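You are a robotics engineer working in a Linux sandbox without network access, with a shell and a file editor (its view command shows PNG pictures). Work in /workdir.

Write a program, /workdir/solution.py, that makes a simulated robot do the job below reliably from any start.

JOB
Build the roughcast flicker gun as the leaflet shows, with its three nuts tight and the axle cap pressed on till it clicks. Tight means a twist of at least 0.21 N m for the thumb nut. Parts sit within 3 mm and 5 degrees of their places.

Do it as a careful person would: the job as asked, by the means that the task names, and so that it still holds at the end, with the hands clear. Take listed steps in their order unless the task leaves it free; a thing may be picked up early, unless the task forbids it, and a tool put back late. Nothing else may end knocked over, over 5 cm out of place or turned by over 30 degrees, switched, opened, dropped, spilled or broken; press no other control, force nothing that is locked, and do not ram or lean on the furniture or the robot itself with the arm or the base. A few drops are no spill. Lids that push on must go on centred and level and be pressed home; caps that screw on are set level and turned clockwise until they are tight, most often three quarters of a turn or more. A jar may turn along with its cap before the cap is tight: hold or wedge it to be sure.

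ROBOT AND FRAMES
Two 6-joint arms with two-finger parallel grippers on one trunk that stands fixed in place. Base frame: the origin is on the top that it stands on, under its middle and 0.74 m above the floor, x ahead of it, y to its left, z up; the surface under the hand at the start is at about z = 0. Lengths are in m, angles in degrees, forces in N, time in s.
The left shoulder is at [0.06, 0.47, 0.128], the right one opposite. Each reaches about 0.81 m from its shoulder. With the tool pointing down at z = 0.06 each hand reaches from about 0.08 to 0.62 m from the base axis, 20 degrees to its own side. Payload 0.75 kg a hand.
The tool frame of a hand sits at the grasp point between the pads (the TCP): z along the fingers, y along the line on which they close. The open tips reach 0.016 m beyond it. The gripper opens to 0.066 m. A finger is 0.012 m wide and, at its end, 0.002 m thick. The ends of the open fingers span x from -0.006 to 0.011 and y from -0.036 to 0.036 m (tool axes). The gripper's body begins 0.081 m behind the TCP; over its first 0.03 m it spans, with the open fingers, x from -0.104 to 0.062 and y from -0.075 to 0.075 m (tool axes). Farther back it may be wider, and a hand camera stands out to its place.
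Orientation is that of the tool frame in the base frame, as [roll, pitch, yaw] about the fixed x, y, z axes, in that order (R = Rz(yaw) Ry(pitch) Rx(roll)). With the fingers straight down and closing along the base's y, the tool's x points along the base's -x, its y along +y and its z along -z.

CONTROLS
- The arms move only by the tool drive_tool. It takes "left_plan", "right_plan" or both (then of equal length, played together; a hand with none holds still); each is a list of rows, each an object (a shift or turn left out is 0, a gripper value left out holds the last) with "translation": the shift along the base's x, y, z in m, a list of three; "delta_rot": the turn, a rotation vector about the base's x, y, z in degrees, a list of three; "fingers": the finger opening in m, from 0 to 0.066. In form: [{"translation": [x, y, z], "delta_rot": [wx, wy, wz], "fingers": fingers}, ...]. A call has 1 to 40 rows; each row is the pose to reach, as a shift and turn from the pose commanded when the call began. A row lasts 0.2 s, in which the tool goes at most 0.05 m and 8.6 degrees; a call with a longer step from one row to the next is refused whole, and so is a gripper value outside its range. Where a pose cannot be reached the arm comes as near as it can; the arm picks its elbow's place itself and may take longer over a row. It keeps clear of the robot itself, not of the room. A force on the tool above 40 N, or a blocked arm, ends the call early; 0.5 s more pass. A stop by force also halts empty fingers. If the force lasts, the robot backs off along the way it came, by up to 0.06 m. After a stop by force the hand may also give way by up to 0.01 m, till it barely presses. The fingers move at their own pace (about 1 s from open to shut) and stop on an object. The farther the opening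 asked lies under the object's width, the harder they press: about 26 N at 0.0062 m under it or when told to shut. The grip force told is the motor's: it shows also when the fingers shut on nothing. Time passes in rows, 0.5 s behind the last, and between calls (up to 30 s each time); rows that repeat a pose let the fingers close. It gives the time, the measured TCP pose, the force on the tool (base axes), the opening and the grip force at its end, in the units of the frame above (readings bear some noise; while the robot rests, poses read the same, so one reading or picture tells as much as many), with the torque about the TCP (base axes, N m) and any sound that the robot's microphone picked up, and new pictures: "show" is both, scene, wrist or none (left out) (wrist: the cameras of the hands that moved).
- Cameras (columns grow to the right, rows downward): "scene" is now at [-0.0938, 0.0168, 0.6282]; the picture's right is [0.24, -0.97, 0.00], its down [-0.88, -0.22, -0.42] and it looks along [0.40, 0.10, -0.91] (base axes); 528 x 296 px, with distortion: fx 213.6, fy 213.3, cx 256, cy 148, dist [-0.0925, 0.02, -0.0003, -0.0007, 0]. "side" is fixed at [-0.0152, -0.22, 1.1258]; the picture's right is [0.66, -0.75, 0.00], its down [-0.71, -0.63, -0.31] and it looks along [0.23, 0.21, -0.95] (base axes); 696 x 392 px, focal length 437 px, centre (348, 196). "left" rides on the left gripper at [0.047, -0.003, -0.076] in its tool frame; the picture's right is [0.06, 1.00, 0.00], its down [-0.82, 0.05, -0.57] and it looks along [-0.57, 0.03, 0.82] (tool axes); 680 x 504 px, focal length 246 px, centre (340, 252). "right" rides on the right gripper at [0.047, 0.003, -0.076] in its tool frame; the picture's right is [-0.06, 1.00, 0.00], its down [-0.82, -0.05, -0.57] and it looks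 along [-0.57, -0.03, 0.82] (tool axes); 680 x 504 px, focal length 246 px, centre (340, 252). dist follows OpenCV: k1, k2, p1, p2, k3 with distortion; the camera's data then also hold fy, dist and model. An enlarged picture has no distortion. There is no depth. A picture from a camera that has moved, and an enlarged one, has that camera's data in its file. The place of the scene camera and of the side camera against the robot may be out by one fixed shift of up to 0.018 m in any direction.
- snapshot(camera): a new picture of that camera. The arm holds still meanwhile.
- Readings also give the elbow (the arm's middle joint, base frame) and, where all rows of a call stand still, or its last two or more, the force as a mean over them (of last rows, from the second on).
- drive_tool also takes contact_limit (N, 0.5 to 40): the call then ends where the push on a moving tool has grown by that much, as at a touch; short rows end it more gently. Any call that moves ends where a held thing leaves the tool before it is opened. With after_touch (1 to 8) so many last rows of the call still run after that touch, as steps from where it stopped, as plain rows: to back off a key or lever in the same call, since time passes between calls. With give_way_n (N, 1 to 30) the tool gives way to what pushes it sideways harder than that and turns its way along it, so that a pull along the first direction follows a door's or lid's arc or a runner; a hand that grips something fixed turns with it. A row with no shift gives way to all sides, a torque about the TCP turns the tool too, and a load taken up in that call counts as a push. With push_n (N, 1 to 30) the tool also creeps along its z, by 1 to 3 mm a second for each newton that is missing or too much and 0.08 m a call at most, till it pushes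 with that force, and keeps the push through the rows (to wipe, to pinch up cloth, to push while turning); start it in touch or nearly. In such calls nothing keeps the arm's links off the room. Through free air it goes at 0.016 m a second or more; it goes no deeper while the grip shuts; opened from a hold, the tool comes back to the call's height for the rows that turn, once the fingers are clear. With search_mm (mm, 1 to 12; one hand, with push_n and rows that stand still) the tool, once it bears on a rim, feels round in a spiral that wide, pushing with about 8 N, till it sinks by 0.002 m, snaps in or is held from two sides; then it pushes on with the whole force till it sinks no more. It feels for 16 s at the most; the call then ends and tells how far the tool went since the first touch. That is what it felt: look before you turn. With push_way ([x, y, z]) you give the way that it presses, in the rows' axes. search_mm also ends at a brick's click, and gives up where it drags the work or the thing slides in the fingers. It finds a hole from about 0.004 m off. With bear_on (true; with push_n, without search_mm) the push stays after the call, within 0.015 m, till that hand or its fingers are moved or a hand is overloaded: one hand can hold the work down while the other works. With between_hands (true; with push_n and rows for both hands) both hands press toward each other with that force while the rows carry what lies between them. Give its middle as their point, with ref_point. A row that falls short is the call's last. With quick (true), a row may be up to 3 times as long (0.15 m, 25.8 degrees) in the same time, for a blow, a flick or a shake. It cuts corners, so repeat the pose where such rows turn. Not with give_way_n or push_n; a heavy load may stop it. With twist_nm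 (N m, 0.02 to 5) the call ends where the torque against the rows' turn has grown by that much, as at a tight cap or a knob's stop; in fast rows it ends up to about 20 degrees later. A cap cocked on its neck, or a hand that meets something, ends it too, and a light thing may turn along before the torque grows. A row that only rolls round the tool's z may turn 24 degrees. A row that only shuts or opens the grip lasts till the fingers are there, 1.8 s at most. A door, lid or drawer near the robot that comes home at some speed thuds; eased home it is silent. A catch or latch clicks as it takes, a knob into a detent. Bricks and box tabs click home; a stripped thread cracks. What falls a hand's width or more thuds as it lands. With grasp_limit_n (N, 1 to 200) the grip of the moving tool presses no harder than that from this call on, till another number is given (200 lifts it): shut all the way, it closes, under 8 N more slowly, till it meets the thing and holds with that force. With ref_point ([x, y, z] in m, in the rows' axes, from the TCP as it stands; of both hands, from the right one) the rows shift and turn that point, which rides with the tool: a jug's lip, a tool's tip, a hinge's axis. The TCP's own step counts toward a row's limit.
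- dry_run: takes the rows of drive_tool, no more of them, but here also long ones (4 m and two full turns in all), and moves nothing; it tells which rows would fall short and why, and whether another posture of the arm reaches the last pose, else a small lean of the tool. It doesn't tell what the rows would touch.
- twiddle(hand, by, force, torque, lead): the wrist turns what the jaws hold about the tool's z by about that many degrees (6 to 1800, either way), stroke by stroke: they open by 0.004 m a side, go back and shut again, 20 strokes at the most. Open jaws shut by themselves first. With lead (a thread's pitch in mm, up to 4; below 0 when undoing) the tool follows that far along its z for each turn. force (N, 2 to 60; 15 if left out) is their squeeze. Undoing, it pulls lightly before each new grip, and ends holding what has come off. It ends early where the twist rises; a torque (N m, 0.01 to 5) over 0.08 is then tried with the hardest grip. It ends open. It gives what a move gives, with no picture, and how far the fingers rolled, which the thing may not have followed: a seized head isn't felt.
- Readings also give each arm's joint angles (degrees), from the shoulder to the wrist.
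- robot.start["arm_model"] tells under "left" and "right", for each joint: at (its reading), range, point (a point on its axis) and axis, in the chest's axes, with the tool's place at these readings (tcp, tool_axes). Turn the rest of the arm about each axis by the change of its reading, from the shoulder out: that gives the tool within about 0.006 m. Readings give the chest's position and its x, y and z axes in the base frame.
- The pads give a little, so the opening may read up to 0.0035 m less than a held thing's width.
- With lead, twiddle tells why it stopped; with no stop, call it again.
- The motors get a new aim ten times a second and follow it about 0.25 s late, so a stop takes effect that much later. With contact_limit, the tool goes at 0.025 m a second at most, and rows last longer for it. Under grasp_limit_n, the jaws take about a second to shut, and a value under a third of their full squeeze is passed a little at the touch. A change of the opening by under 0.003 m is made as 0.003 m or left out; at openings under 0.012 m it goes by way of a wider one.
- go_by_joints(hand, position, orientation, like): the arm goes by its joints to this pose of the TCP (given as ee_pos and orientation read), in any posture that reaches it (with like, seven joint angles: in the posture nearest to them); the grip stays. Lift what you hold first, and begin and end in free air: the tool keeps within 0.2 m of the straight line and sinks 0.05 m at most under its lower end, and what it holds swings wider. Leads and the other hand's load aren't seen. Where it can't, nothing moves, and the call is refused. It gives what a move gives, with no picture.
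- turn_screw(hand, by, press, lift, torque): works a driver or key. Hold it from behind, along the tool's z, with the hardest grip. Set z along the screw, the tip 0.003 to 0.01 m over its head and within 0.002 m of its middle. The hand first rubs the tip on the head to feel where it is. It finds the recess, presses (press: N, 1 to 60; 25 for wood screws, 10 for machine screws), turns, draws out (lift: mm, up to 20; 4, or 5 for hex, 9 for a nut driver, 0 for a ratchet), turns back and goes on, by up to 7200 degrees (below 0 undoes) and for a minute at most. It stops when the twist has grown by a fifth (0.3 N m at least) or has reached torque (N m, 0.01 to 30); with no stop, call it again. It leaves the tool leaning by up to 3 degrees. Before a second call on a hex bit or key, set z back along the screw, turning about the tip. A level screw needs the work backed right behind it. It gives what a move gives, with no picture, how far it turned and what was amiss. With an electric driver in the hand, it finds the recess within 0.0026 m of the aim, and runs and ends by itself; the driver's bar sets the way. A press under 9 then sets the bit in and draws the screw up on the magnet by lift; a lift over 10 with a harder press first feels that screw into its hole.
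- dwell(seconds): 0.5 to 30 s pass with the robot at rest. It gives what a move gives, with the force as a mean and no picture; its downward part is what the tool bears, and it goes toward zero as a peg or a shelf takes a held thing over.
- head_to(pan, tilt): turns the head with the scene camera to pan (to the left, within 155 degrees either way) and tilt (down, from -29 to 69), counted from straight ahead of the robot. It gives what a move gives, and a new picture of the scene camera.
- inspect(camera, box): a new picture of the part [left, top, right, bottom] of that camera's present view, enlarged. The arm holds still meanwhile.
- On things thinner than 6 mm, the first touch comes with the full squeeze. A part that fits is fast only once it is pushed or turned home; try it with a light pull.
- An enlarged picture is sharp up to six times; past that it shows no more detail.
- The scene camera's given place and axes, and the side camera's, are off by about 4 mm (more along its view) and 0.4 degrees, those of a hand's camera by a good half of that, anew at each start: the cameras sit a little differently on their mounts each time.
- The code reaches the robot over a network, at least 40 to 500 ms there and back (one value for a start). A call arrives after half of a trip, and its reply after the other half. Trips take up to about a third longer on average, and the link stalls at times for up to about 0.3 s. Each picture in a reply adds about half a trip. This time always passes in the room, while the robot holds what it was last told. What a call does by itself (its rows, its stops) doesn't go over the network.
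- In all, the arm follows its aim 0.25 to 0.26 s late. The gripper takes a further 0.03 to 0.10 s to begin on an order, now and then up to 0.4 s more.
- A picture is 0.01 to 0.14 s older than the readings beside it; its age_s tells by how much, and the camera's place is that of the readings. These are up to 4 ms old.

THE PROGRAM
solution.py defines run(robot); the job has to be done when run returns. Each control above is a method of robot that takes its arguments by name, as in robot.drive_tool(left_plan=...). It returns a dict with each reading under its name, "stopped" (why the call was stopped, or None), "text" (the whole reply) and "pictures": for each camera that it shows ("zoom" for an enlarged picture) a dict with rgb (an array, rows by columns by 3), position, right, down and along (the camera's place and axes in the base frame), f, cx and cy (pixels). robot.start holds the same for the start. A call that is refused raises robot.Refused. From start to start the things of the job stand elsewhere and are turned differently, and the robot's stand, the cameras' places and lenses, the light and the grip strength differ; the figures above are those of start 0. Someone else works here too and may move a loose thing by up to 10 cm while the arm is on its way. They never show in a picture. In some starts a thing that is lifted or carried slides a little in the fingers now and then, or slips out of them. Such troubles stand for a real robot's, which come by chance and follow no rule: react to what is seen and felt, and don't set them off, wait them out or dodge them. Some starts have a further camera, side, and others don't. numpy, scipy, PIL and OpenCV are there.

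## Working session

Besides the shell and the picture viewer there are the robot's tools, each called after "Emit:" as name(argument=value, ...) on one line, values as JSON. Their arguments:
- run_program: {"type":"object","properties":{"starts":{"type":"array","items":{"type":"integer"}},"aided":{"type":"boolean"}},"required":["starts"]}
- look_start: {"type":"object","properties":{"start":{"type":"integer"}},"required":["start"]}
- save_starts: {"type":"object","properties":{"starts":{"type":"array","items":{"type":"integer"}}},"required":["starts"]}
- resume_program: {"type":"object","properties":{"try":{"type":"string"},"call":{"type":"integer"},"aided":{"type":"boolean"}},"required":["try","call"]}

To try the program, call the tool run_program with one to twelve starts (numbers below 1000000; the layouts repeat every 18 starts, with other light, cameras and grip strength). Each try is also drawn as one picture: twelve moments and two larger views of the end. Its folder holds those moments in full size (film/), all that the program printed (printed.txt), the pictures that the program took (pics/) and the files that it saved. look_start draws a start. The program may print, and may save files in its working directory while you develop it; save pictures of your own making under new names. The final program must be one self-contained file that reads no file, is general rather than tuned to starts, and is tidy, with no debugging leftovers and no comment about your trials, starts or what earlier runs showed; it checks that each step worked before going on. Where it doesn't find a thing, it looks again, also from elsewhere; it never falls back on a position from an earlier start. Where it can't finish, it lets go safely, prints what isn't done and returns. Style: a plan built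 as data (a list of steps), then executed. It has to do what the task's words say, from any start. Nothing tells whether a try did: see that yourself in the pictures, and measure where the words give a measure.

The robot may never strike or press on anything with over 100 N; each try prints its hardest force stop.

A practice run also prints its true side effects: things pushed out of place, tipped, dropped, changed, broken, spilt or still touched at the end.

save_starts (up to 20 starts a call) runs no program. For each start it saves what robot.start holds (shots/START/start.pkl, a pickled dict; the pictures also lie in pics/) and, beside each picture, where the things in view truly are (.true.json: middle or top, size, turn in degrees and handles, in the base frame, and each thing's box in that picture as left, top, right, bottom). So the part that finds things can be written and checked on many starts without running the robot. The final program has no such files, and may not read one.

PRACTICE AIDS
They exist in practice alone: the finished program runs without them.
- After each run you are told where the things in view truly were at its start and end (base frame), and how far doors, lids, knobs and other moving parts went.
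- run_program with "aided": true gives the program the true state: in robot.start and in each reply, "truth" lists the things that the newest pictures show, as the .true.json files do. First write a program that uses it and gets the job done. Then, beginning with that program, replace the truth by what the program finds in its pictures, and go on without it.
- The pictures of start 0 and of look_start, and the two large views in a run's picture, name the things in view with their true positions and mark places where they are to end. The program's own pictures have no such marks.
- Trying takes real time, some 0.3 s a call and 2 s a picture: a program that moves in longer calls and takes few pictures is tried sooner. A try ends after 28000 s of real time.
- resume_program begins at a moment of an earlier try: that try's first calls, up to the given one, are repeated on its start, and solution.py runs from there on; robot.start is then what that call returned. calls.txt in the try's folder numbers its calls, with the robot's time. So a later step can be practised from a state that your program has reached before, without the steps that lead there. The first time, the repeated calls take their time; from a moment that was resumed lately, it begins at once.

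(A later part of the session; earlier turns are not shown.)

Emit:
run_program(starts=[111,112,113,114,115,116,117,118,119,120,121,122])

```text
start 111: the program ran to its end; ended at 1645 s after 888 calls; force stops 0; side effects: none; picture: runs/057_start111/film.png
truly, at the start (base frame, m): flicker gun frame middle [0.342, 0.025, 0.085], turned -85.0 degrees; square shaft middle [0.315, 0.46, 0.092], turned -90.0 degrees; spring comb wheel middle [0.258, 0.214, 0.009], turned -94.0 degrees; nylon spacer middle [0.131, -0.364, 0.006], turned -49.0 degrees; spring comb wheel middle [0.226, 0.354, 0.009], turned -82.0 degrees; nylon spacer middle [0.291, -0.444, 0.006], turned -7.0 degrees; spring comb wheel middle [0.157, -0.123, 0.009], turned -13.0 degrees; nylon spacer middle [0.569, -0.319, 0.006], turned -82.0 degrees; spring comb wheel middle [0.174, -0.258, 0.009], turned 95.0 degrees; flicker bar middle [0.38, 0.46, 0.07], turned -90.0 degrees; wooden carrying handle middle [0.373, 0.503, 0.056], turned -58.0 degrees; curved hood middle [0.398, -0.268, 0.056], turned 76.0 degrees; upper side plate middle [0.439, 0.29, 0.013], turned -90.0 degrees; crank middle [0.492, 0.026, 0.025], turned -98.0 degrees; thumb nut middle [0.173, 0.082, 0.007], turned -8.0 degrees; thumb nut middle [0.163, 0.176, 0.007], turned 97.0 degrees
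truly, at the end (base frame, m): flicker gun frame middle [0.34, 0.027, 0.085], turned -84.0 degrees; square shaft middle [0.337, 0.021, 0.082], turned -175.0 degrees; spring comb wheel middle [0.337, 0.021, 0.016], turned -85.0 degrees; nylon spacer middle [0.337, 0.021, 0.061], turned 94.0 degrees; spring comb wheel middle [0.337, 0.021, 0.046], turned -85.0 degrees; nylon spacer middle [0.338, 0.022, 0.031], turned -41.0 degrees; spring comb wheel middle [0.337, 0.021, 0.076], turned 5.0 degrees; nylon spacer middle [0.337, 0.022, 0.091], turned -27.0 degrees; spring comb wheel middle [0.337, 0.021, 0.106], turned 95.0 degrees; flicker bar middle [0.355, -0.037, 0.06], turned -160.0 degrees; wooden carrying handle middle [0.404, 0.112, 0.06], turned -37.0 degrees; curved hood middle [0.337, 0.01, 0.06], turned -84.0 degrees; upper side plate middle [0.341, 0.027, 0.13], turned -84.0 degrees; crank middle [0.34, -0.011, 0.167], turned -85.0 degrees; thumb nut middle [0.41, 0.009, 0.128], turned -35.0 degrees; thumb nut middle [0.404, 0.113, 0.128], turned 48.0 degrees
upper plate: the plate is not where it was
tighten the first nut: it bears 0.36 N m
tighten the second nut: it bears 0.35 N m
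tighten the third nut: it bears 0.34 N m
The flicker gun is built.

start 112: the program ran to its end; ended at 1233 s after 831 calls; force stops 0; side effects: none; picture: runs/057_start112/film.png
truly, at the start (base frame, m): flicker gun frame middle [0.343, 0.041, 0.085], turned -93.0 degrees; square shaft middle [0.315, 0.46, 0.092], turned -90.0 degrees; spring comb wheel middle [0.265, 0.22, 0.009], turned -90.0 degrees; nylon spacer middle [0.284, -0.311, 0.006], turned -5.0 degrees; spring comb wheel middle [0.204, 0.359, 0.009], turned -31.0 degrees; nylon spacer middle [0.429, -0.371, 0.006], turned 31.0 degrees; spring comb wheel middle [0.245, -0.151, 0.009], turned -87.0 degrees; nylon spacer middle [0.603, -0.287, 0.006], turned -96.0 degrees; spring comb wheel middle [0.172, -0.273, 0.009], turned 86.0 degrees; flicker bar middle [0.38, 0.46, 0.07], turned -90.0 degrees; wooden carrying handle middle [0.573, 0.292, 0.056], turned 170.0 degrees; curved hood middle [0.425, -0.237, 0.056], turned -86.0 degrees; upper side plate middle [0.439, 0.29, 0.013], turned -90.0 degrees; crank middle [0.485, -0.055, 0.025], turned -95.0 degrees; thumb nut middle [0.176, 0.094, 0.007], turned 0.0 degrees; thumb nut middle [0.155, 0.037, 0.007], turned -144.0 degrees
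truly, at the end (base frame, m): flicker gun frame middle [0.339, 0.047, 0.085], turned -96.0 degrees; square shaft middle [0.334, 0.042, 0.082], turned 174.0 degrees; spring comb wheel middle [0.335, 0.042, 0.016], turned -96.0 degrees; spring comb wheel middle [0.334, 0.043, 0.106], turned 84.0 degrees; nylon spacer middle [0.334, 0.043, 0.031], turned -51.0 degrees; spring comb wheel middle [0.335, 0.043, 0.046], turned -95.0 degrees; nylon spacer middle [0.334, 0.043, 0.091], turned -51.0 degrees; spring comb wheel middle [0.335, 0.043, 0.076], turned 85.0 degrees; flicker bar middle [0.34, -0.018, 0.06], turned -172.0 degrees; wooden carrying handle middle [0.419, 0.119, 0.06], turned 134.0 degrees; curved hood middle [0.332, 0.032, 0.06], turned -96.0 degrees; upper side plate middle [0.339, 0.046, 0.13], turned -96.0 degrees; crank middle [0.332, 0.01, 0.167], turned -96.0 degrees; thumb nut middle [0.253, -0.029, 0.128], turned -32.0 degrees; thumb nut middle [0.418, 0.118, 0.128], turned 160.0 degrees; thumb nut middle [0.403, 0.015, 0.128], turned 97.0 degrees
tighten the first nut: it bears 0.34 N m
tighten the second nut: it bears 0.38 N m
tighten the third nut: the nut slid out of the fingers
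tighten the third nut: it bears 0.32 N m
The flicker gun is built.

start 113: the program ran to its end; ended at 1388 s after 857 calls; force stops 0; side effects: none; picture: runs/057_start113/film.png
truly, at the start (base frame, m): flicker gun frame middle [0.357, 0.043, 0.085], turned -85.0 degrees; square shaft middle [0.315, 0.46, 0.092], turned -90.0 degrees; spring comb wheel middle [0.226, 0.229, 0.009], turned -88.0 degrees; nylon spacer middle [0.342, -0.471, 0.006], turned -41.0 degrees; spring comb wheel middle [0.097, 0.266, 0.009], turned -1.0 degrees; nylon spacer middle [0.08, -0.261, 0.006], turned -97.0 degrees; spring comb wheel middle [0.238, -0.145, 0.009], turned -99.0 degrees; nylon spacer middle [0.424, -0.358, 0.006], turned 70.0 degrees; spring comb wheel middle [0.264, -0.286, 0.009], turned -91.0 degrees; flicker bar middle [0.38, 0.46, 0.07], turned -90.0 degrees; wooden carrying handle middle [0.301, 0.353, 0.056], turned -158.0 degrees; curved hood middle [0.412, -0.161, 0.056], turned -89.0 degrees; upper side plate middle [0.428, 0.277, 0.013], turned -90.0 degrees; crank middle [0.498, 0.023, 0.025], turned -88.0 degrees; thumb nut middle [0.137, 0.169, 0.007], turned -35.0 degrees; thumb nut middle [0.194, 0.05, 0.007], turned -61.0 degrees
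truly, at the end (base frame, m): flicker gun frame middle [0.365, 0.053, 0.085], turned -79.0 degrees; square shaft middle [0.362, 0.048, 0.082], turned -169.0 degrees; spring comb wheel middle [0.362, 0.048, 0.016], turned -79.0 degrees; nylon spacer middle [0.363, 0.047, 0.061], turned -94.0 degrees; spring comb wheel middle [0.362, 0.048, 0.076], turned -79.0 degrees; nylon spacer middle [0.362, 0.048, 0.091], turned 159.0 degrees; spring comb wheel middle [0.362, 0.048, 0.046], turned -79.0 degrees; nylon spacer middle [0.362, 0.048, 0.031], turned 129.0 degrees; spring comb wheel middle [0.362, 0.048, 0.106], turned -79.0 degrees; flicker bar middle [0.385, -0.008, 0.06], turned -154.0 degrees; wooden carrying handle middle [0.419, 0.145, 0.06], turned -146.0 degrees; curved hood middle [0.363, 0.036, 0.06], turned -79.0 degrees; upper side plate middle [0.364, 0.052, 0.13], turned -79.0 degrees; crank middle [0.369, 0.016, 0.167], turned -79.0 degrees; thumb nut middle [0.419, 0.145, 0.128], turned -71.0 degrees; thumb nut middle [0.435, 0.042, 0.128], turned -37.0 degrees
tighten the first nut: it bears 0.44 N m
tighten the second nut: it bears 0.39 N m
tighten the third nut: it bears 0.35 N m
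The flicker gun is built.

start 114: the program ran to its end; ended at 1440 s after 880 calls; force stops 0; side effects: none; picture: runs/057_start114/film.png
truly, at the start (base frame, m): flicker gun frame middle [0.335, 0.044, 0.085], turned -82.0 degrees; square shaft middle [0.315, 0.46, 0.092], turned -90.0 degrees; spring comb wheel middle [0.213, 0.225, 0.009], turned -89.0 degrees; nylon spacer middle [0.181, -0.328, 0.006], turned -60.0 degrees; spring comb wheel middle [0.217, 0.382, 0.009], turned -160.0 degrees; nylon spacer middle [0.397, -0.383, 0.006], turned -135.0 degrees; spring comb wheel middle [0.086, -0.111, 0.009], turned -4.0 degrees; nylon spacer middle [0.156, -0.222, 0.006], turned -100.0 degrees; spring comb wheel middle [0.589, -0.324, 0.009], turned 98.0 degrees; flicker bar middle [0.38, 0.46, 0.07], turned -90.0 degrees; wooden carrying handle middle [0.259, 0.511, 0.056], turned 159.0 degrees; curved hood middle [0.357, -0.211, 0.056], turned 179.0 degrees; upper side plate middle [0.439, 0.29, 0.013], turned -90.0 degrees; crank middle [0.496, 0.0, 0.025], turned -85.0 degrees; thumb nut middle [0.077, 0.022, 0.007], turned 4.0 degrees; thumb nut middle [0.19, 0.082, 0.007], turned 126.0 degrees
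truly, at the end (base frame, m): flicker gun frame middle [0.336, 0.046, 0.085], turned -82.0 degrees; square shaft middle [0.333, 0.04, 0.082], turned -172.0 degrees; spring comb wheel middle [0.333, 0.04, 0.016], turned -82.0 degrees; spring comb wheel middle [0.333, 0.04, 0.106], turned -82.0 degrees; nylon spacer middle [0.333, 0.04, 0.031], turned -111.0 degrees; spring comb wheel middle [0.333, 0.04, 0.046], turned 8.0 degrees; nylon spacer middle [0.333, 0.04, 0.061], turned 143.0 degrees; spring comb wheel middle [0.333, 0.04, 0.076], turned -172.0 degrees; flicker bar middle [0.352, -0.017, 0.06], turned -157.0 degrees; wooden carrying handle middle [0.396, 0.133, 0.06], turned 94.0 degrees; curved hood middle [0.333, 0.03, 0.06], turned -82.0 degrees; upper side plate middle [0.336, 0.046, 0.13], turned -82.0 degrees; crank middle [0.338, 0.008, 0.167], turned -82.0 degrees; thumb nut middle [0.27, -0.05, 0.128], turned 122.0 degrees; thumb nut middle [0.406, 0.03, 0.128], turned 102.0 degrees; thumb nut middle [0.396, 0.134, 0.128], turned 139.0 degrees
tighten the first nut: it bears 0.42 N m
set on the second nut: the left hand lost what it held
tighten the second nut: it bears 0.33 N m
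tighten the third nut: it bears 0.34 N m
The flicker gun is built.

start 115: the program ran to its end; ended at 1247 s after 854 calls; force stops 0; side effects: none; picture: runs/057_start115/film.png
truly, at the start (base frame, m): flicker gun frame middle [0.277, 0.042, 0.085], turned -93.0 degrees; square shaft middle [0.265, 0.46, 0.092], turned -90.0 degrees; spring comb wheel middle [0.209, 0.224, 0.009], turned -86.0 degrees; nylon spacer middle [0.091, -0.14, 0.006], turned -39.0 degrees; spring comb wheel middle [0.191, 0.351, 0.009], turned -171.0 degrees; nylon spacer middle [0.277, -0.383, 0.006], turned 128.0 degrees; spring comb wheel middle [0.215, -0.14, 0.009], turned -90.0 degrees; nylon spacer middle [0.378, -0.488, 0.006], turned 69.0 degrees; spring comb wheel middle [0.176, -0.273, 0.009], turned 169.0 degrees; flicker bar middle [0.33, 0.46, 0.07], turned -90.0 degrees; wooden carrying handle middle [0.193, 0.442, 0.056], turned -49.0 degrees; curved hood middle [0.365, -0.222, 0.056], turned -91.0 degrees; upper side plate middle [0.383, 0.278, 0.013], turned -92.0 degrees; crank middle [0.438, 0.01, 0.025], turned -93.0 degrees; thumb nut middle [0.109, -0.026, 0.007], turned 151.0 degrees; thumb nut middle [0.011, -0.11, 0.007], turned 110.0 degrees
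truly, at the end (base frame, m): flicker gun frame middle [0.277, 0.043, 0.085], turned -92.0 degrees; square shaft middle [0.273, 0.038, 0.082], turned 179.0 degrees; spring comb wheel middle [0.273, 0.039, 0.016], turned -1.0 degrees; nylon spacer middle [0.273, 0.039, 0.031], turned -14.0 degrees; spring comb wheel middle [0.273, 0.038, 0.106], turned 88.0 degrees; nylon spacer middle [0.273, 0.038, 0.091], turned -168.0 degrees; spring comb wheel middle [0.273, 0.038, 0.046], turned -91.0 degrees; nylon spacer middle [0.273, 0.039, 0.061], turned 148.0 degrees; spring comb wheel middle [0.273, 0.038, 0.076], turned 179.0 degrees; flicker bar middle [0.284, -0.021, 0.06], turned -167.0 degrees; wooden carrying handle middle [0.351, 0.121, 0.06], turned 111.0 degrees; curved hood middle [0.271, 0.028, 0.06], turned -92.0 degrees; upper side plate middle [0.277, 0.044, 0.13], turned -92.0 degrees; crank middle [0.272, 0.006, 0.167], turned -91.0 degrees; thumb nut middle [0.197, -0.04, 0.128], turned 142.0 degrees; thumb nut middle [0.344, 0.017, 0.128], turned 133.0 degrees
first wheel: the fingers did not close on the wheel
tighten the first nut: it bears 0.46 N m
tighten the second nut: it bears 0.52 N m
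tighten the third nut: it bears 0.33 N m
The flicker gun is built.

start 116: the program ran to its end; ended at 1375 s after 850 calls; force stops 0; side effects: none; picture: runs/057_start116/film.png
truly, at the start (base frame, m): flicker gun frame middle [0.36, 0.033, 0.085], turned -93.0 degrees; square shaft middle [0.315, 0.46, 0.092], turned -90.0 degrees; spring comb wheel middle [0.228, 0.222, 0.009], turned -77.0 degrees; nylon spacer middle [0.208, -0.239, 0.006], turned -77.0 degrees; spring comb wheel middle [0.08, 0.317, 0.009], turned -158.0 degrees; nylon spacer middle [0.103, -0.358, 0.006], turned 162.0 degrees; spring comb wheel middle [0.273, -0.141, 0.009], turned -86.0 degrees; nylon spacer middle [0.302, -0.295, 0.006], turned -91.0 degrees; spring comb wheel middle [0.094, -0.245, 0.009], turned -168.0 degrees; flicker bar middle [0.38, 0.46, 0.07], turned -90.0 degrees; wooden carrying handle middle [0.304, 0.551, 0.056], turned -102.0 degrees; curved hood middle [0.432, -0.204, 0.056], turned -88.0 degrees; upper side plate middle [0.429, 0.289, 0.013], turned -88.0 degrees; crank middle [0.498, 0.06, 0.025], turned -92.0 degrees; thumb nut middle [0.082, -0.115, 0.007], turned -46.0 degrees; thumb nut middle [0.122, 0.059, 0.007], turned 115.0 degrees
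truly, at the end (base frame, m): flicker gun frame middle [0.352, 0.036, 0.085], turned -85.0 degrees; square shaft middle [0.349, 0.03, 0.082], turned -175.0 degrees; spring comb wheel middle [0.349, 0.03, 0.016], turned -85.0 degrees; nylon spacer middle [0.349, 0.031, 0.031], turned -176.0 degrees; spring comb wheel middle [0.349, 0.031, 0.106], turned 4.0 degrees; nylon spacer middle [0.349, 0.031, 0.091], turned -58.0 degrees; spring comb wheel middle [0.348, 0.03, 0.046], turned -86.0 degrees; nylon spacer middle [0.348, 0.031, 0.061], turned -101.0 degrees; spring comb wheel middle [0.349, 0.03, 0.076], turned -175.0 degrees; flicker bar middle [0.366, -0.028, 0.06], turned -162.0 degrees; wooden carrying handle middle [0.417, 0.121, 0.06], turned 133.0 degrees; curved hood middle [0.349, 0.02, 0.06], turned -86.0 degrees; upper side plate middle [0.352, 0.037, 0.13], turned -85.0 degrees; crank middle [0.351, -0.002, 0.167], turned -86.0 degrees; thumb nut middle [0.282, -0.055, 0.128], turned -84.0 degrees; thumb nut middle [0.417, 0.121, 0.128], turned -167.0 degrees
tighten the first nut: the nut slid out of the fingers
tighten the first nut: it bears 0.36 N m
tighten the second nut: it bears 0.41 N m
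tighten the third nut: the nut slid out of the fingers
tighten the third nut: it bears 0.36 N m
The flicker gun is built.

start 117: the program ran to its end; ended at 1789 s after 887 calls; force stops 0; side effects: none; picture: runs/057_start117/film.png
truly, at the start (base frame, m): flicker gun frame middle [0.345, 0.144, 0.085], turned -85.0 degrees; square shaft middle [0.315, 0.56, 0.092], turned -90.0 degrees; spring comb wheel middle [0.258, 0.332, 0.009], turned -92.0 degrees; nylon spacer middle [0.433, -0.265, 0.006], turned -2.0 degrees; spring comb wheel middle [0.258, 0.465, 0.009], turned -93.0 degrees; nylon spacer middle [0.605, -0.253, 0.006], turned 57.0 degrees; spring comb wheel middle [0.149, 0.064, 0.009], turned -94.0 degrees; nylon spacer middle [0.172, -0.121, 0.006], turned -101.0 degrees; spring comb wheel middle [0.164, -0.289, 0.009], turned 73.0 degrees; flicker bar middle [0.38, 0.56, 0.07], turned -90.0 degrees; wooden carrying handle middle [0.285, 0.635, 0.056], turned -37.0 degrees; curved hood middle [0.429, -0.13, 0.056], turned -90.0 degrees; upper side plate middle [0.431, 0.408, 0.013], turned -90.0 degrees; crank middle [0.489, 0.045, 0.025], turned -83.0 degrees; thumb nut middle [0.117, 0.261, 0.007], turned -132.0 degrees; thumb nut middle [0.262, -0.08, 0.007], turned -136.0 degrees
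truly, at the end (base frame, m): flicker gun frame middle [0.344, 0.147, 0.085], turned -84.0 degrees; square shaft middle [0.341, 0.141, 0.082], turned -174.0 degrees; spring comb wheel middle [0.341, 0.141, 0.016], turned -84.0 degrees; nylon spacer middle [0.341, 0.141, 0.061], turned 98.0 degrees; spring comb wheel middle [0.341, 0.141, 0.076], turned -174.0 degrees; nylon spacer middle [0.341, 0.141, 0.091], turned 127.0 degrees; spring comb wheel middle [0.341, 0.141, 0.046], turned -84.0 degrees; nylon spacer middle [0.341, 0.141, 0.031], turned -92.0 degrees; spring comb wheel middle [0.341, 0.141, 0.106], turned 96.0 degrees; flicker bar middle [0.359, 0.084, 0.06], turned -165.0 degrees; wooden carrying handle middle [0.407, 0.234, 0.06], turned -114.0 degrees; curved hood middle [0.341, 0.13, 0.06], turned -84.0 degrees; upper side plate middle [0.344, 0.148, 0.13], turned -84.0 degrees; crank middle [0.345, 0.109, 0.167], turned -83.0 degrees; thumb nut middle [0.406, 0.233, 0.128], turned -160.0 degrees; thumb nut middle [0.277, 0.053, 0.128], turned -108.0 degrees
tighten the first nut: it bears 0.36 N m
tighten the second nut: it bears 0.34 N m
tighten the third nut: it bears 0.33 N m
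The flicker gun is built.

start 118: the program ran to its end; ended at 1605 s after 812 calls; force stops 0; side effects: none; picture: runs/057_start118/film.png
truly, at the start (base frame, m): flicker gun frame middle [0.311, 0.033, 0.085], turned -86.0 degrees; square shaft middle [0.315, 0.46, 0.092], turned -90.0 degrees; spring comb wheel middle [0.226, 0.223, 0.009], turned -95.0 degrees; nylon spacer middle [0.108, -0.222, 0.006], turned 8.0 degrees; spring comb wheel middle [0.183, 0.358, 0.009], turned 103.0 degrees; nylon spacer middle [0.149, -0.106, 0.006], turned 123.0 degrees; spring comb wheel middle [0.266, -0.161, 0.009], turned -90.0 degrees; nylon spacer middle [0.353, -0.478, 0.006], turned -54.0 degrees; spring comb wheel middle [0.243, -0.338, 0.009], turned -165.0 degrees; flicker bar middle [0.38, 0.46, 0.07], turned -90.0 degrees; wooden carrying handle middle [0.382, 0.519, 0.056], turned 67.0 degrees; curved hood middle [0.431, -0.21, 0.056], turned -88.0 degrees; upper side plate middle [0.607, 0.36, 0.013], turned -180.0 degrees; crank middle [0.457, 0.196, 0.025], turned -21.0 degrees; thumb nut middle [0.177, -0.021, 0.007], turned 141.0 degrees; thumb nut middle [0.15, 0.107, 0.007], turned -137.0 degrees
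truly, at the end (base frame, m): flicker gun frame middle [0.309, 0.034, 0.085], turned -86.0 degrees; square shaft middle [0.306, 0.028, 0.082], turned -176.0 degrees; spring comb wheel middle [0.305, 0.029, 0.016], turned -86.0 degrees; nylon spacer middle [0.305, 0.029, 0.091], turned -102.0 degrees; spring comb wheel middle [0.306, 0.028, 0.106], turned -176.0 degrees; nylon spacer middle [0.306, 0.028, 0.031], turned 130.0 degrees; spring comb wheel middle [0.305, 0.029, 0.046], turned -85.0 degrees; nylon spacer middle [0.306, 0.028, 0.061], turned -25.0 degrees; spring comb wheel middle [0.305, 0.028, 0.076], turned -176.0 degrees; flicker bar middle [0.323, -0.03, 0.06], turned -161.0 degrees; wooden carrying handle middle [0.374, 0.119, 0.06], turned 71.0 degrees; curved hood middle [0.305, 0.018, 0.06], turned -86.0 degrees; upper side plate middle [0.309, 0.034, 0.13], turned -86.0 degrees; crank middle [0.309, -0.004, 0.167], turned -86.0 degrees; thumb nut middle [0.239, -0.057, 0.128], turned 0.0 degrees; thumb nut middle [0.374, 0.119, 0.128], turned 174.0 degrees
tighten the first nut: it bears 0.33 N m
tighten the second nut: it bears 0.34 N m
tighten the third nut: it bears 0.34 N m
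The flicker gun is built.

start 119: the program ran to its end; ended at 1321 s after 821 calls; force stops 0; side effects: none; picture: runs/057_start119/film.png
truly, at the start (base frame, m): flicker gun frame middle [0.317, 0.138, 0.085], turned -86.0 degrees; square shaft middle [0.315, 0.56, 0.092], turned -90.0 degrees; spring comb wheel middle [0.256, 0.314, 0.009], turned -89.0 degrees; nylon spacer middle [0.245, -0.26, 0.006], turned -143.0 degrees; spring comb wheel middle [0.263, 0.443, 0.009], turned -84.0 degrees; nylon spacer middle [0.186, -0.321, 0.006], turned 161.0 degrees; spring comb wheel middle [0.128, 0.02, 0.009], turned 97.0 degrees; nylon spacer middle [0.44, -0.059, 0.006], turned 77.0 degrees; spring comb wheel middle [0.245, -0.152, 0.009], turned -52.0 degrees; flicker bar middle [0.38, 0.56, 0.07], turned -90.0 degrees; wooden carrying handle middle [0.322, 0.646, 0.056], turned -37.0 degrees; curved hood middle [0.489, -0.287, 0.056], turned -33.0 degrees; upper side plate middle [0.428, 0.384, 0.013], turned -91.0 degrees; crank middle [0.49, 0.15, 0.025], turned -94.0 degrees; thumb nut middle [0.178, 0.207, 0.007], turned -103.0 degrees; thumb nut middle [0.06, 0.313, 0.007], turned 87.0 degrees
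truly, at the end (base frame, m): flicker gun frame middle [0.317, 0.14, 0.085], turned -85.0 degrees; square shaft middle [0.313, 0.135, 0.082], turned -175.0 degrees; spring comb wheel middle [0.313, 0.135, 0.016], turned -85.0 degrees; nylon spacer middle [0.313, 0.135, 0.061], turned -120.0 degrees; spring comb wheel middle [0.313, 0.134, 0.046], turned -84.0 degrees; nylon spacer middle [0.313, 0.134, 0.091], turned -130.0 degrees; spring comb wheel middle [0.314, 0.135, 0.076], turned 95.0 degrees; nylon spacer middle [0.313, 0.134, 0.031], turned 78.0 degrees; spring comb wheel middle [0.314, 0.134, 0.106], turned 5.0 degrees; wooden carrying handle middle [0.382, 0.226, 0.06], turned -150.0 degrees; curved hood middle [0.314, 0.125, 0.06], turned -85.0 degrees; upper side plate middle [0.317, 0.141, 0.13], turned -85.0 degrees; crank middle [0.316, 0.103, 0.167], turned -85.0 degrees; thumb nut middle [0.386, 0.122, 0.128], turned 25.0 degrees; thumb nut middle [0.247, 0.049, 0.128], turned 157.0 degrees; thumb nut middle [0.381, 0.226, 0.128], turned 171.0 degrees
tighten the first nut: it bears 0.35 N m
tighten the second nut: it bears 0.33 N m
tighten the third nut: it bears 0.33 N m
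The flicker gun is built.

start 120: the program ran to its end; ended at 1329 s after 894 calls; force stops 0; side effects: none; picture: runs/057_start120/film.png
truly, at the start (base frame, m): flicker gun frame middle [0.319, 0.144, 0.085], turned -97.0 degrees; square shaft middle [0.315, 0.56, 0.092], turned -90.0 degrees; spring comb wheel middle [0.265, 0.32, 0.009], turned -90.0 degrees; nylon spacer middle [0.463, -0.229, 0.006], turned -23.0 degrees; spring comb wheel middle [0.248, 0.457, 0.009], turned -90.0 degrees; nylon spacer middle [0.29, -0.251, 0.006], turned -108.0 degrees; spring comb wheel middle [0.249, -0.047, 0.009], turned -86.0 degrees; nylon spacer middle [0.215, -0.28, 0.006], turned 101.0 degrees; spring comb wheel middle [0.191, -0.181, 0.009], turned -108.0 degrees; flicker bar middle [0.38, 0.56, 0.07], turned -90.0 degrees; wooden carrying handle middle [0.236, 0.559, 0.056], turned 120.0 degrees; curved hood middle [0.42, -0.105, 0.056], turned -84.0 degrees; upper side plate middle [0.426, 0.374, 0.013], turned -93.0 degrees; crank middle [0.473, 0.092, 0.025], turned -80.0 degrees; thumb nut middle [0.122, 0.089, 0.007], turned 20.0 degrees; thumb nut middle [0.148, -0.037, 0.007], turned 73.0 degrees
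truly, at the end (base frame, m): flicker gun frame middle [0.319, 0.148, 0.085], turned -96.0 degrees; square shaft middle [0.315, 0.143, 0.082], turned 173.0 degrees; spring comb wheel middle [0.314, 0.143, 0.016], turned -98.0 degrees; nylon spacer middle [0.314, 0.143, 0.031], turned 6.0 degrees; spring comb wheel middle [0.315, 0.143, 0.076], turned -98.0 degrees; nylon spacer middle [0.315, 0.143, 0.091], turned -98.0 degrees; spring comb wheel middle [0.315, 0.143, 0.046], turned -98.0 degrees; nylon spacer middle [0.315, 0.143, 0.061], turned 154.0 degrees; spring comb wheel middle [0.315, 0.142, 0.106], turned -97.0 degrees; flicker bar middle [0.321, 0.083, 0.06], turned -178.0 degrees; wooden carrying handle middle [0.398, 0.22, 0.06], turned 32.0 degrees; curved hood middle [0.312, 0.133, 0.06], turned -96.0 degrees; upper side plate middle [0.319, 0.149, 0.13], turned -96.0 degrees; crank middle [0.311, 0.111, 0.167], turned -98.0 degrees; thumb nut middle [0.233, 0.071, 0.128], turned 93.0 degrees; thumb nut middle [0.398, 0.219, 0.128], turned 9.0 degrees
tighten the first nut: it bears 0.32 N m
tighten the second nut: it bears 0.35 N m
tighten the third nut: it bears 0.34 N m
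The flicker gun is built.

start 121: the program ran to its end; ended at 1377 s after 907 calls; force stops 0; side effects: none; picture: runs/057_start121/film.png
truly, at the start (base frame, m): flicker gun frame middle [0.372, 0.039, 0.085], turned -83.0 degrees; square shaft middle [0.315, 0.46, 0.092], turned -90.0 degrees; spring comb wheel middle [0.265, 0.22, 0.009], turned -90.0 degrees; nylon spacer middle [0.425, -0.336, 0.006], turned -157.0 degrees; spring comb wheel middle [0.144, 0.31, 0.009], turned 93.0 degrees; nylon spacer middle [0.283, -0.45, 0.006], turned 89.0 degrees; spring comb wheel middle [0.254, -0.165, 0.009], turned -97.0 degrees; nylon spacer middle [0.395, -0.448, 0.006], turned 103.0 degrees; spring comb wheel middle [0.143, -0.313, 0.009], turned 176.0 degrees; flicker bar middle [0.38, 0.46, 0.07], turned -90.0 degrees; wooden carrying handle middle [0.471, 0.542, 0.029], turned -2.0 degrees; curved hood middle [0.429, -0.206, 0.056], turned -87.0 degrees; upper side plate middle [0.424, 0.296, 0.013], turned -92.0 degrees; crank middle [0.584, 0.277, 0.025], turned 142.0 degrees; thumb nut middle [0.229, 0.036, 0.007], turned -89.0 degrees; thumb nut middle [0.141, 0.011, 0.007], turned 33.0 degrees
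truly, at the end (base frame, m): flicker gun frame middle [0.369, 0.044, 0.085], turned -77.0 degrees; square shaft middle [0.367, 0.038, 0.082], turned -166.0 degrees; spring comb wheel middle [0.366, 0.038, 0.016], turned -76.0 degrees; nylon spacer middle [0.367, 0.038, 0.031], turned 121.0 degrees; spring comb wheel middle [0.366, 0.038, 0.076], turned 14.0 degrees; spring comb wheel middle [0.367, 0.038, 0.046], turned -76.0 degrees; nylon spacer middle [0.366, 0.038, 0.061], turned 27.0 degrees; spring comb wheel middle [0.366, 0.039, 0.106], turned -76.0 degrees; flicker bar middle [0.391, -0.017, 0.06], turned -152.0 degrees; wooden carrying handle middle [0.421, 0.137, 0.06], turned -159.0 degrees; curved hood middle [0.368, 0.027, 0.06], turned -77.0 degrees; upper side plate middle [0.369, 0.045, 0.13], turned -77.0 degrees; crank middle [0.375, 0.007, 0.167], turned -75.0 degrees; thumb nut middle [0.313, -0.057, 0.128], turned -159.0 degrees; thumb nut middle [0.44, 0.035, 0.128], turned 28.0 degrees; thumb nut middle [0.421, 0.138, 0.128], turned -32.0 degrees
handle: the handle has moved
tighten the first nut: it bears 0.35 N m
tighten the second nut: the nut slid out of the fingers
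tighten the second nut: it bears 0.36 N m
tighten the third nut: it bears 0.36 N m
The flicker gun is built.

start 122: the program ran to its end; ended at 1384 s after 877 calls; force stops 0; side effects: none; picture: runs/057_start122/film.png
truly, at the start (base frame, m): flicker gun frame middle [0.354, 0.034, 0.085], turned -92.0 degrees; square shaft middle [0.315, 0.46, 0.092], turned -90.0 degrees; spring comb wheel middle [0.272, 0.214, 0.009], turned -83.0 degrees; nylon spacer middle [0.413, -0.371, 0.006], turned 134.0 degrees; spring comb wheel middle [0.137, 0.195, 0.009], turned 96.0 degrees; nylon spacer middle [0.335, -0.336, 0.006], turned -168.0 degrees; spring comb wheel middle [0.265, -0.139, 0.009], turned -93.0 degrees; nylon spacer middle [0.485, -0.468, 0.006], turned -172.0 degrees; spring comb wheel middle [0.142, -0.293, 0.009], turned 130.0 degrees; flicker bar middle [0.38, 0.46, 0.07], turned -90.0 degrees; wooden carrying handle middle [0.478, 0.449, 0.07], turned 80.0 degrees; curved hood middle [0.423, -0.195, 0.056], turned -87.0 degrees; upper side plate middle [0.439, 0.291, 0.013], turned -90.0 degrees; crank middle [0.491, 0.049, 0.025], turned -89.0 degrees; thumb nut middle [0.189, -0.05, 0.007], turned -9.0 degrees; thumb nut middle [0.284, 0.331, 0.007], turned 108.0 degrees
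truly, at the end (base frame, m): flicker gun frame middle [0.357, 0.04, 0.085], turned -90.0 degrees; square shaft middle [0.353, 0.035, 0.082], turned -179.0 degrees; spring comb wheel middle [0.353, 0.036, 0.016], turned -89.0 degrees; nylon spacer middle [0.354, 0.035, 0.061], turned 163.0 degrees; spring comb wheel middle [0.353, 0.035, 0.046], turned 90.0 degrees; nylon spacer middle [0.353, 0.036, 0.091], turned 116.0 degrees; spring comb wheel middle [0.354, 0.035, 0.076], turned -90.0 degrees; nylon spacer middle [0.353, 0.035, 0.031], turned -122.0 degrees; spring comb wheel middle [0.354, 0.035, 0.106], turned -1.0 degrees; flicker bar middle [0.365, -0.024, 0.06], turned -158.0 degrees; wooden carrying handle middle [0.429, 0.12, 0.06], turned 22.0 degrees; curved hood middle [0.352, 0.024, 0.06], turned -91.0 degrees; upper side plate middle [0.358, 0.04, 0.13], turned -91.0 degrees; crank middle [0.354, 0.003, 0.167], turned -90.0 degrees; thumb nut middle [0.424, 0.015, 0.128], turned -16.0 degrees; thumb nut middle [0.429, 0.119, 0.128], turned -121.0 degrees
bring the crank within reach: the left hand lost what it held
set on the first nut: the left hand lost what it held
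tighten the first nut: it bears 0.48 N m
tighten the second nut: it bears 0.44 N m
tighten the third nut: it bears 0.35 N m
The flicker gun is built.
```

```bash
cd /workdir && ls runs/057_start111/film | tail -5; ls runs/057_start111; cat dev/end.py; ls runs/057_start111/pics | tail -8
```

```text
07_816s.png
08_1008s.png
09_1177s.png
10_1447s.png
11_1645s.png
calls.txt
film
film.png
pics
printed.txt
solution.py
import pickle,sys
for run in sys.argv[1:]:
    start,log=pickle.load(open(run+'/log.pkl','rb'))
    last={}
    for i,(n,tag,kw,r,t) in enumerate(log):
        seen={}
        for th in r.get('truth') or []: seen.setdefault(th['name'],[]).append(th)
        for k,v in seen.items(): last[k]=(i,v)
    print(run[-11:],len(log),' '.join('%s@%d %s'%(k.split()[-1],i,[(round(t['centre'][2]*1000),t['yaw'],t.get('tilt')) for t in v]) for k,(i,v) in last.items() if any(w in k for w in('crank','frame','cap','plate'))))
929_zoom.json
929_zoom.png
930_zoom.json
930_zoom.png
944_right.json
944_right.png
945_zoom.json
945_zoom.png
```

```bash
cd /workdir && python3 - <<'EOF'
import cv2,glob,numpy as np
ims=[];z=[]
for s in range(111,123):
    f=sorted(glob.glob(f'runs/057_start{s}/film/*.png'))[-1]; im=cv2.imread(f); print(s,im.shape)
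    h,w=im.shape[:2]; c=im[0:int(h*.62),int(w*.3):int(w*.72)]
    c=cv2.resize(c,(420,350),interpolation=cv2.INTER_CUBIC); c=(255*(c/255.)**.7).astype(np.uint8); cv2.putText(c,str(s),(5,20),0,.7,(0,255,255),2); ims.append(c)
    f=sorted(glob.glob(f'runs/057_start{s}/pics/*_zoom.png'))[-1]; c=cv2.resize(cv2.imread(f),(420,312)); c=(255*(c/255.)**.6).astype(np.uint8); cv2.putText(c,str(s),(5,20),0,.7,(0,255,255),2); z.append(c)
for n,l in (('a',ims),('b',z)): cv2.imwrite(f'/tmp/end_{n}.png',np.vstack([np.hstack(l[i:i+4]) for i in (0,4,8)]))
EOF
```

```text
111 (400, 640, 3)
112 (400, 640, 3)
113 (400, 640, 3)
114 (400, 640, 3)
115 (400, 640, 3)
116 (400, 640, 3)
117 (400, 640, 3)
118 (400, 640, 3)
119 (400, 640, 3)
120 (400, 640, 3)
121 (400, 640, 3)
122 (400, 640, 3)
```

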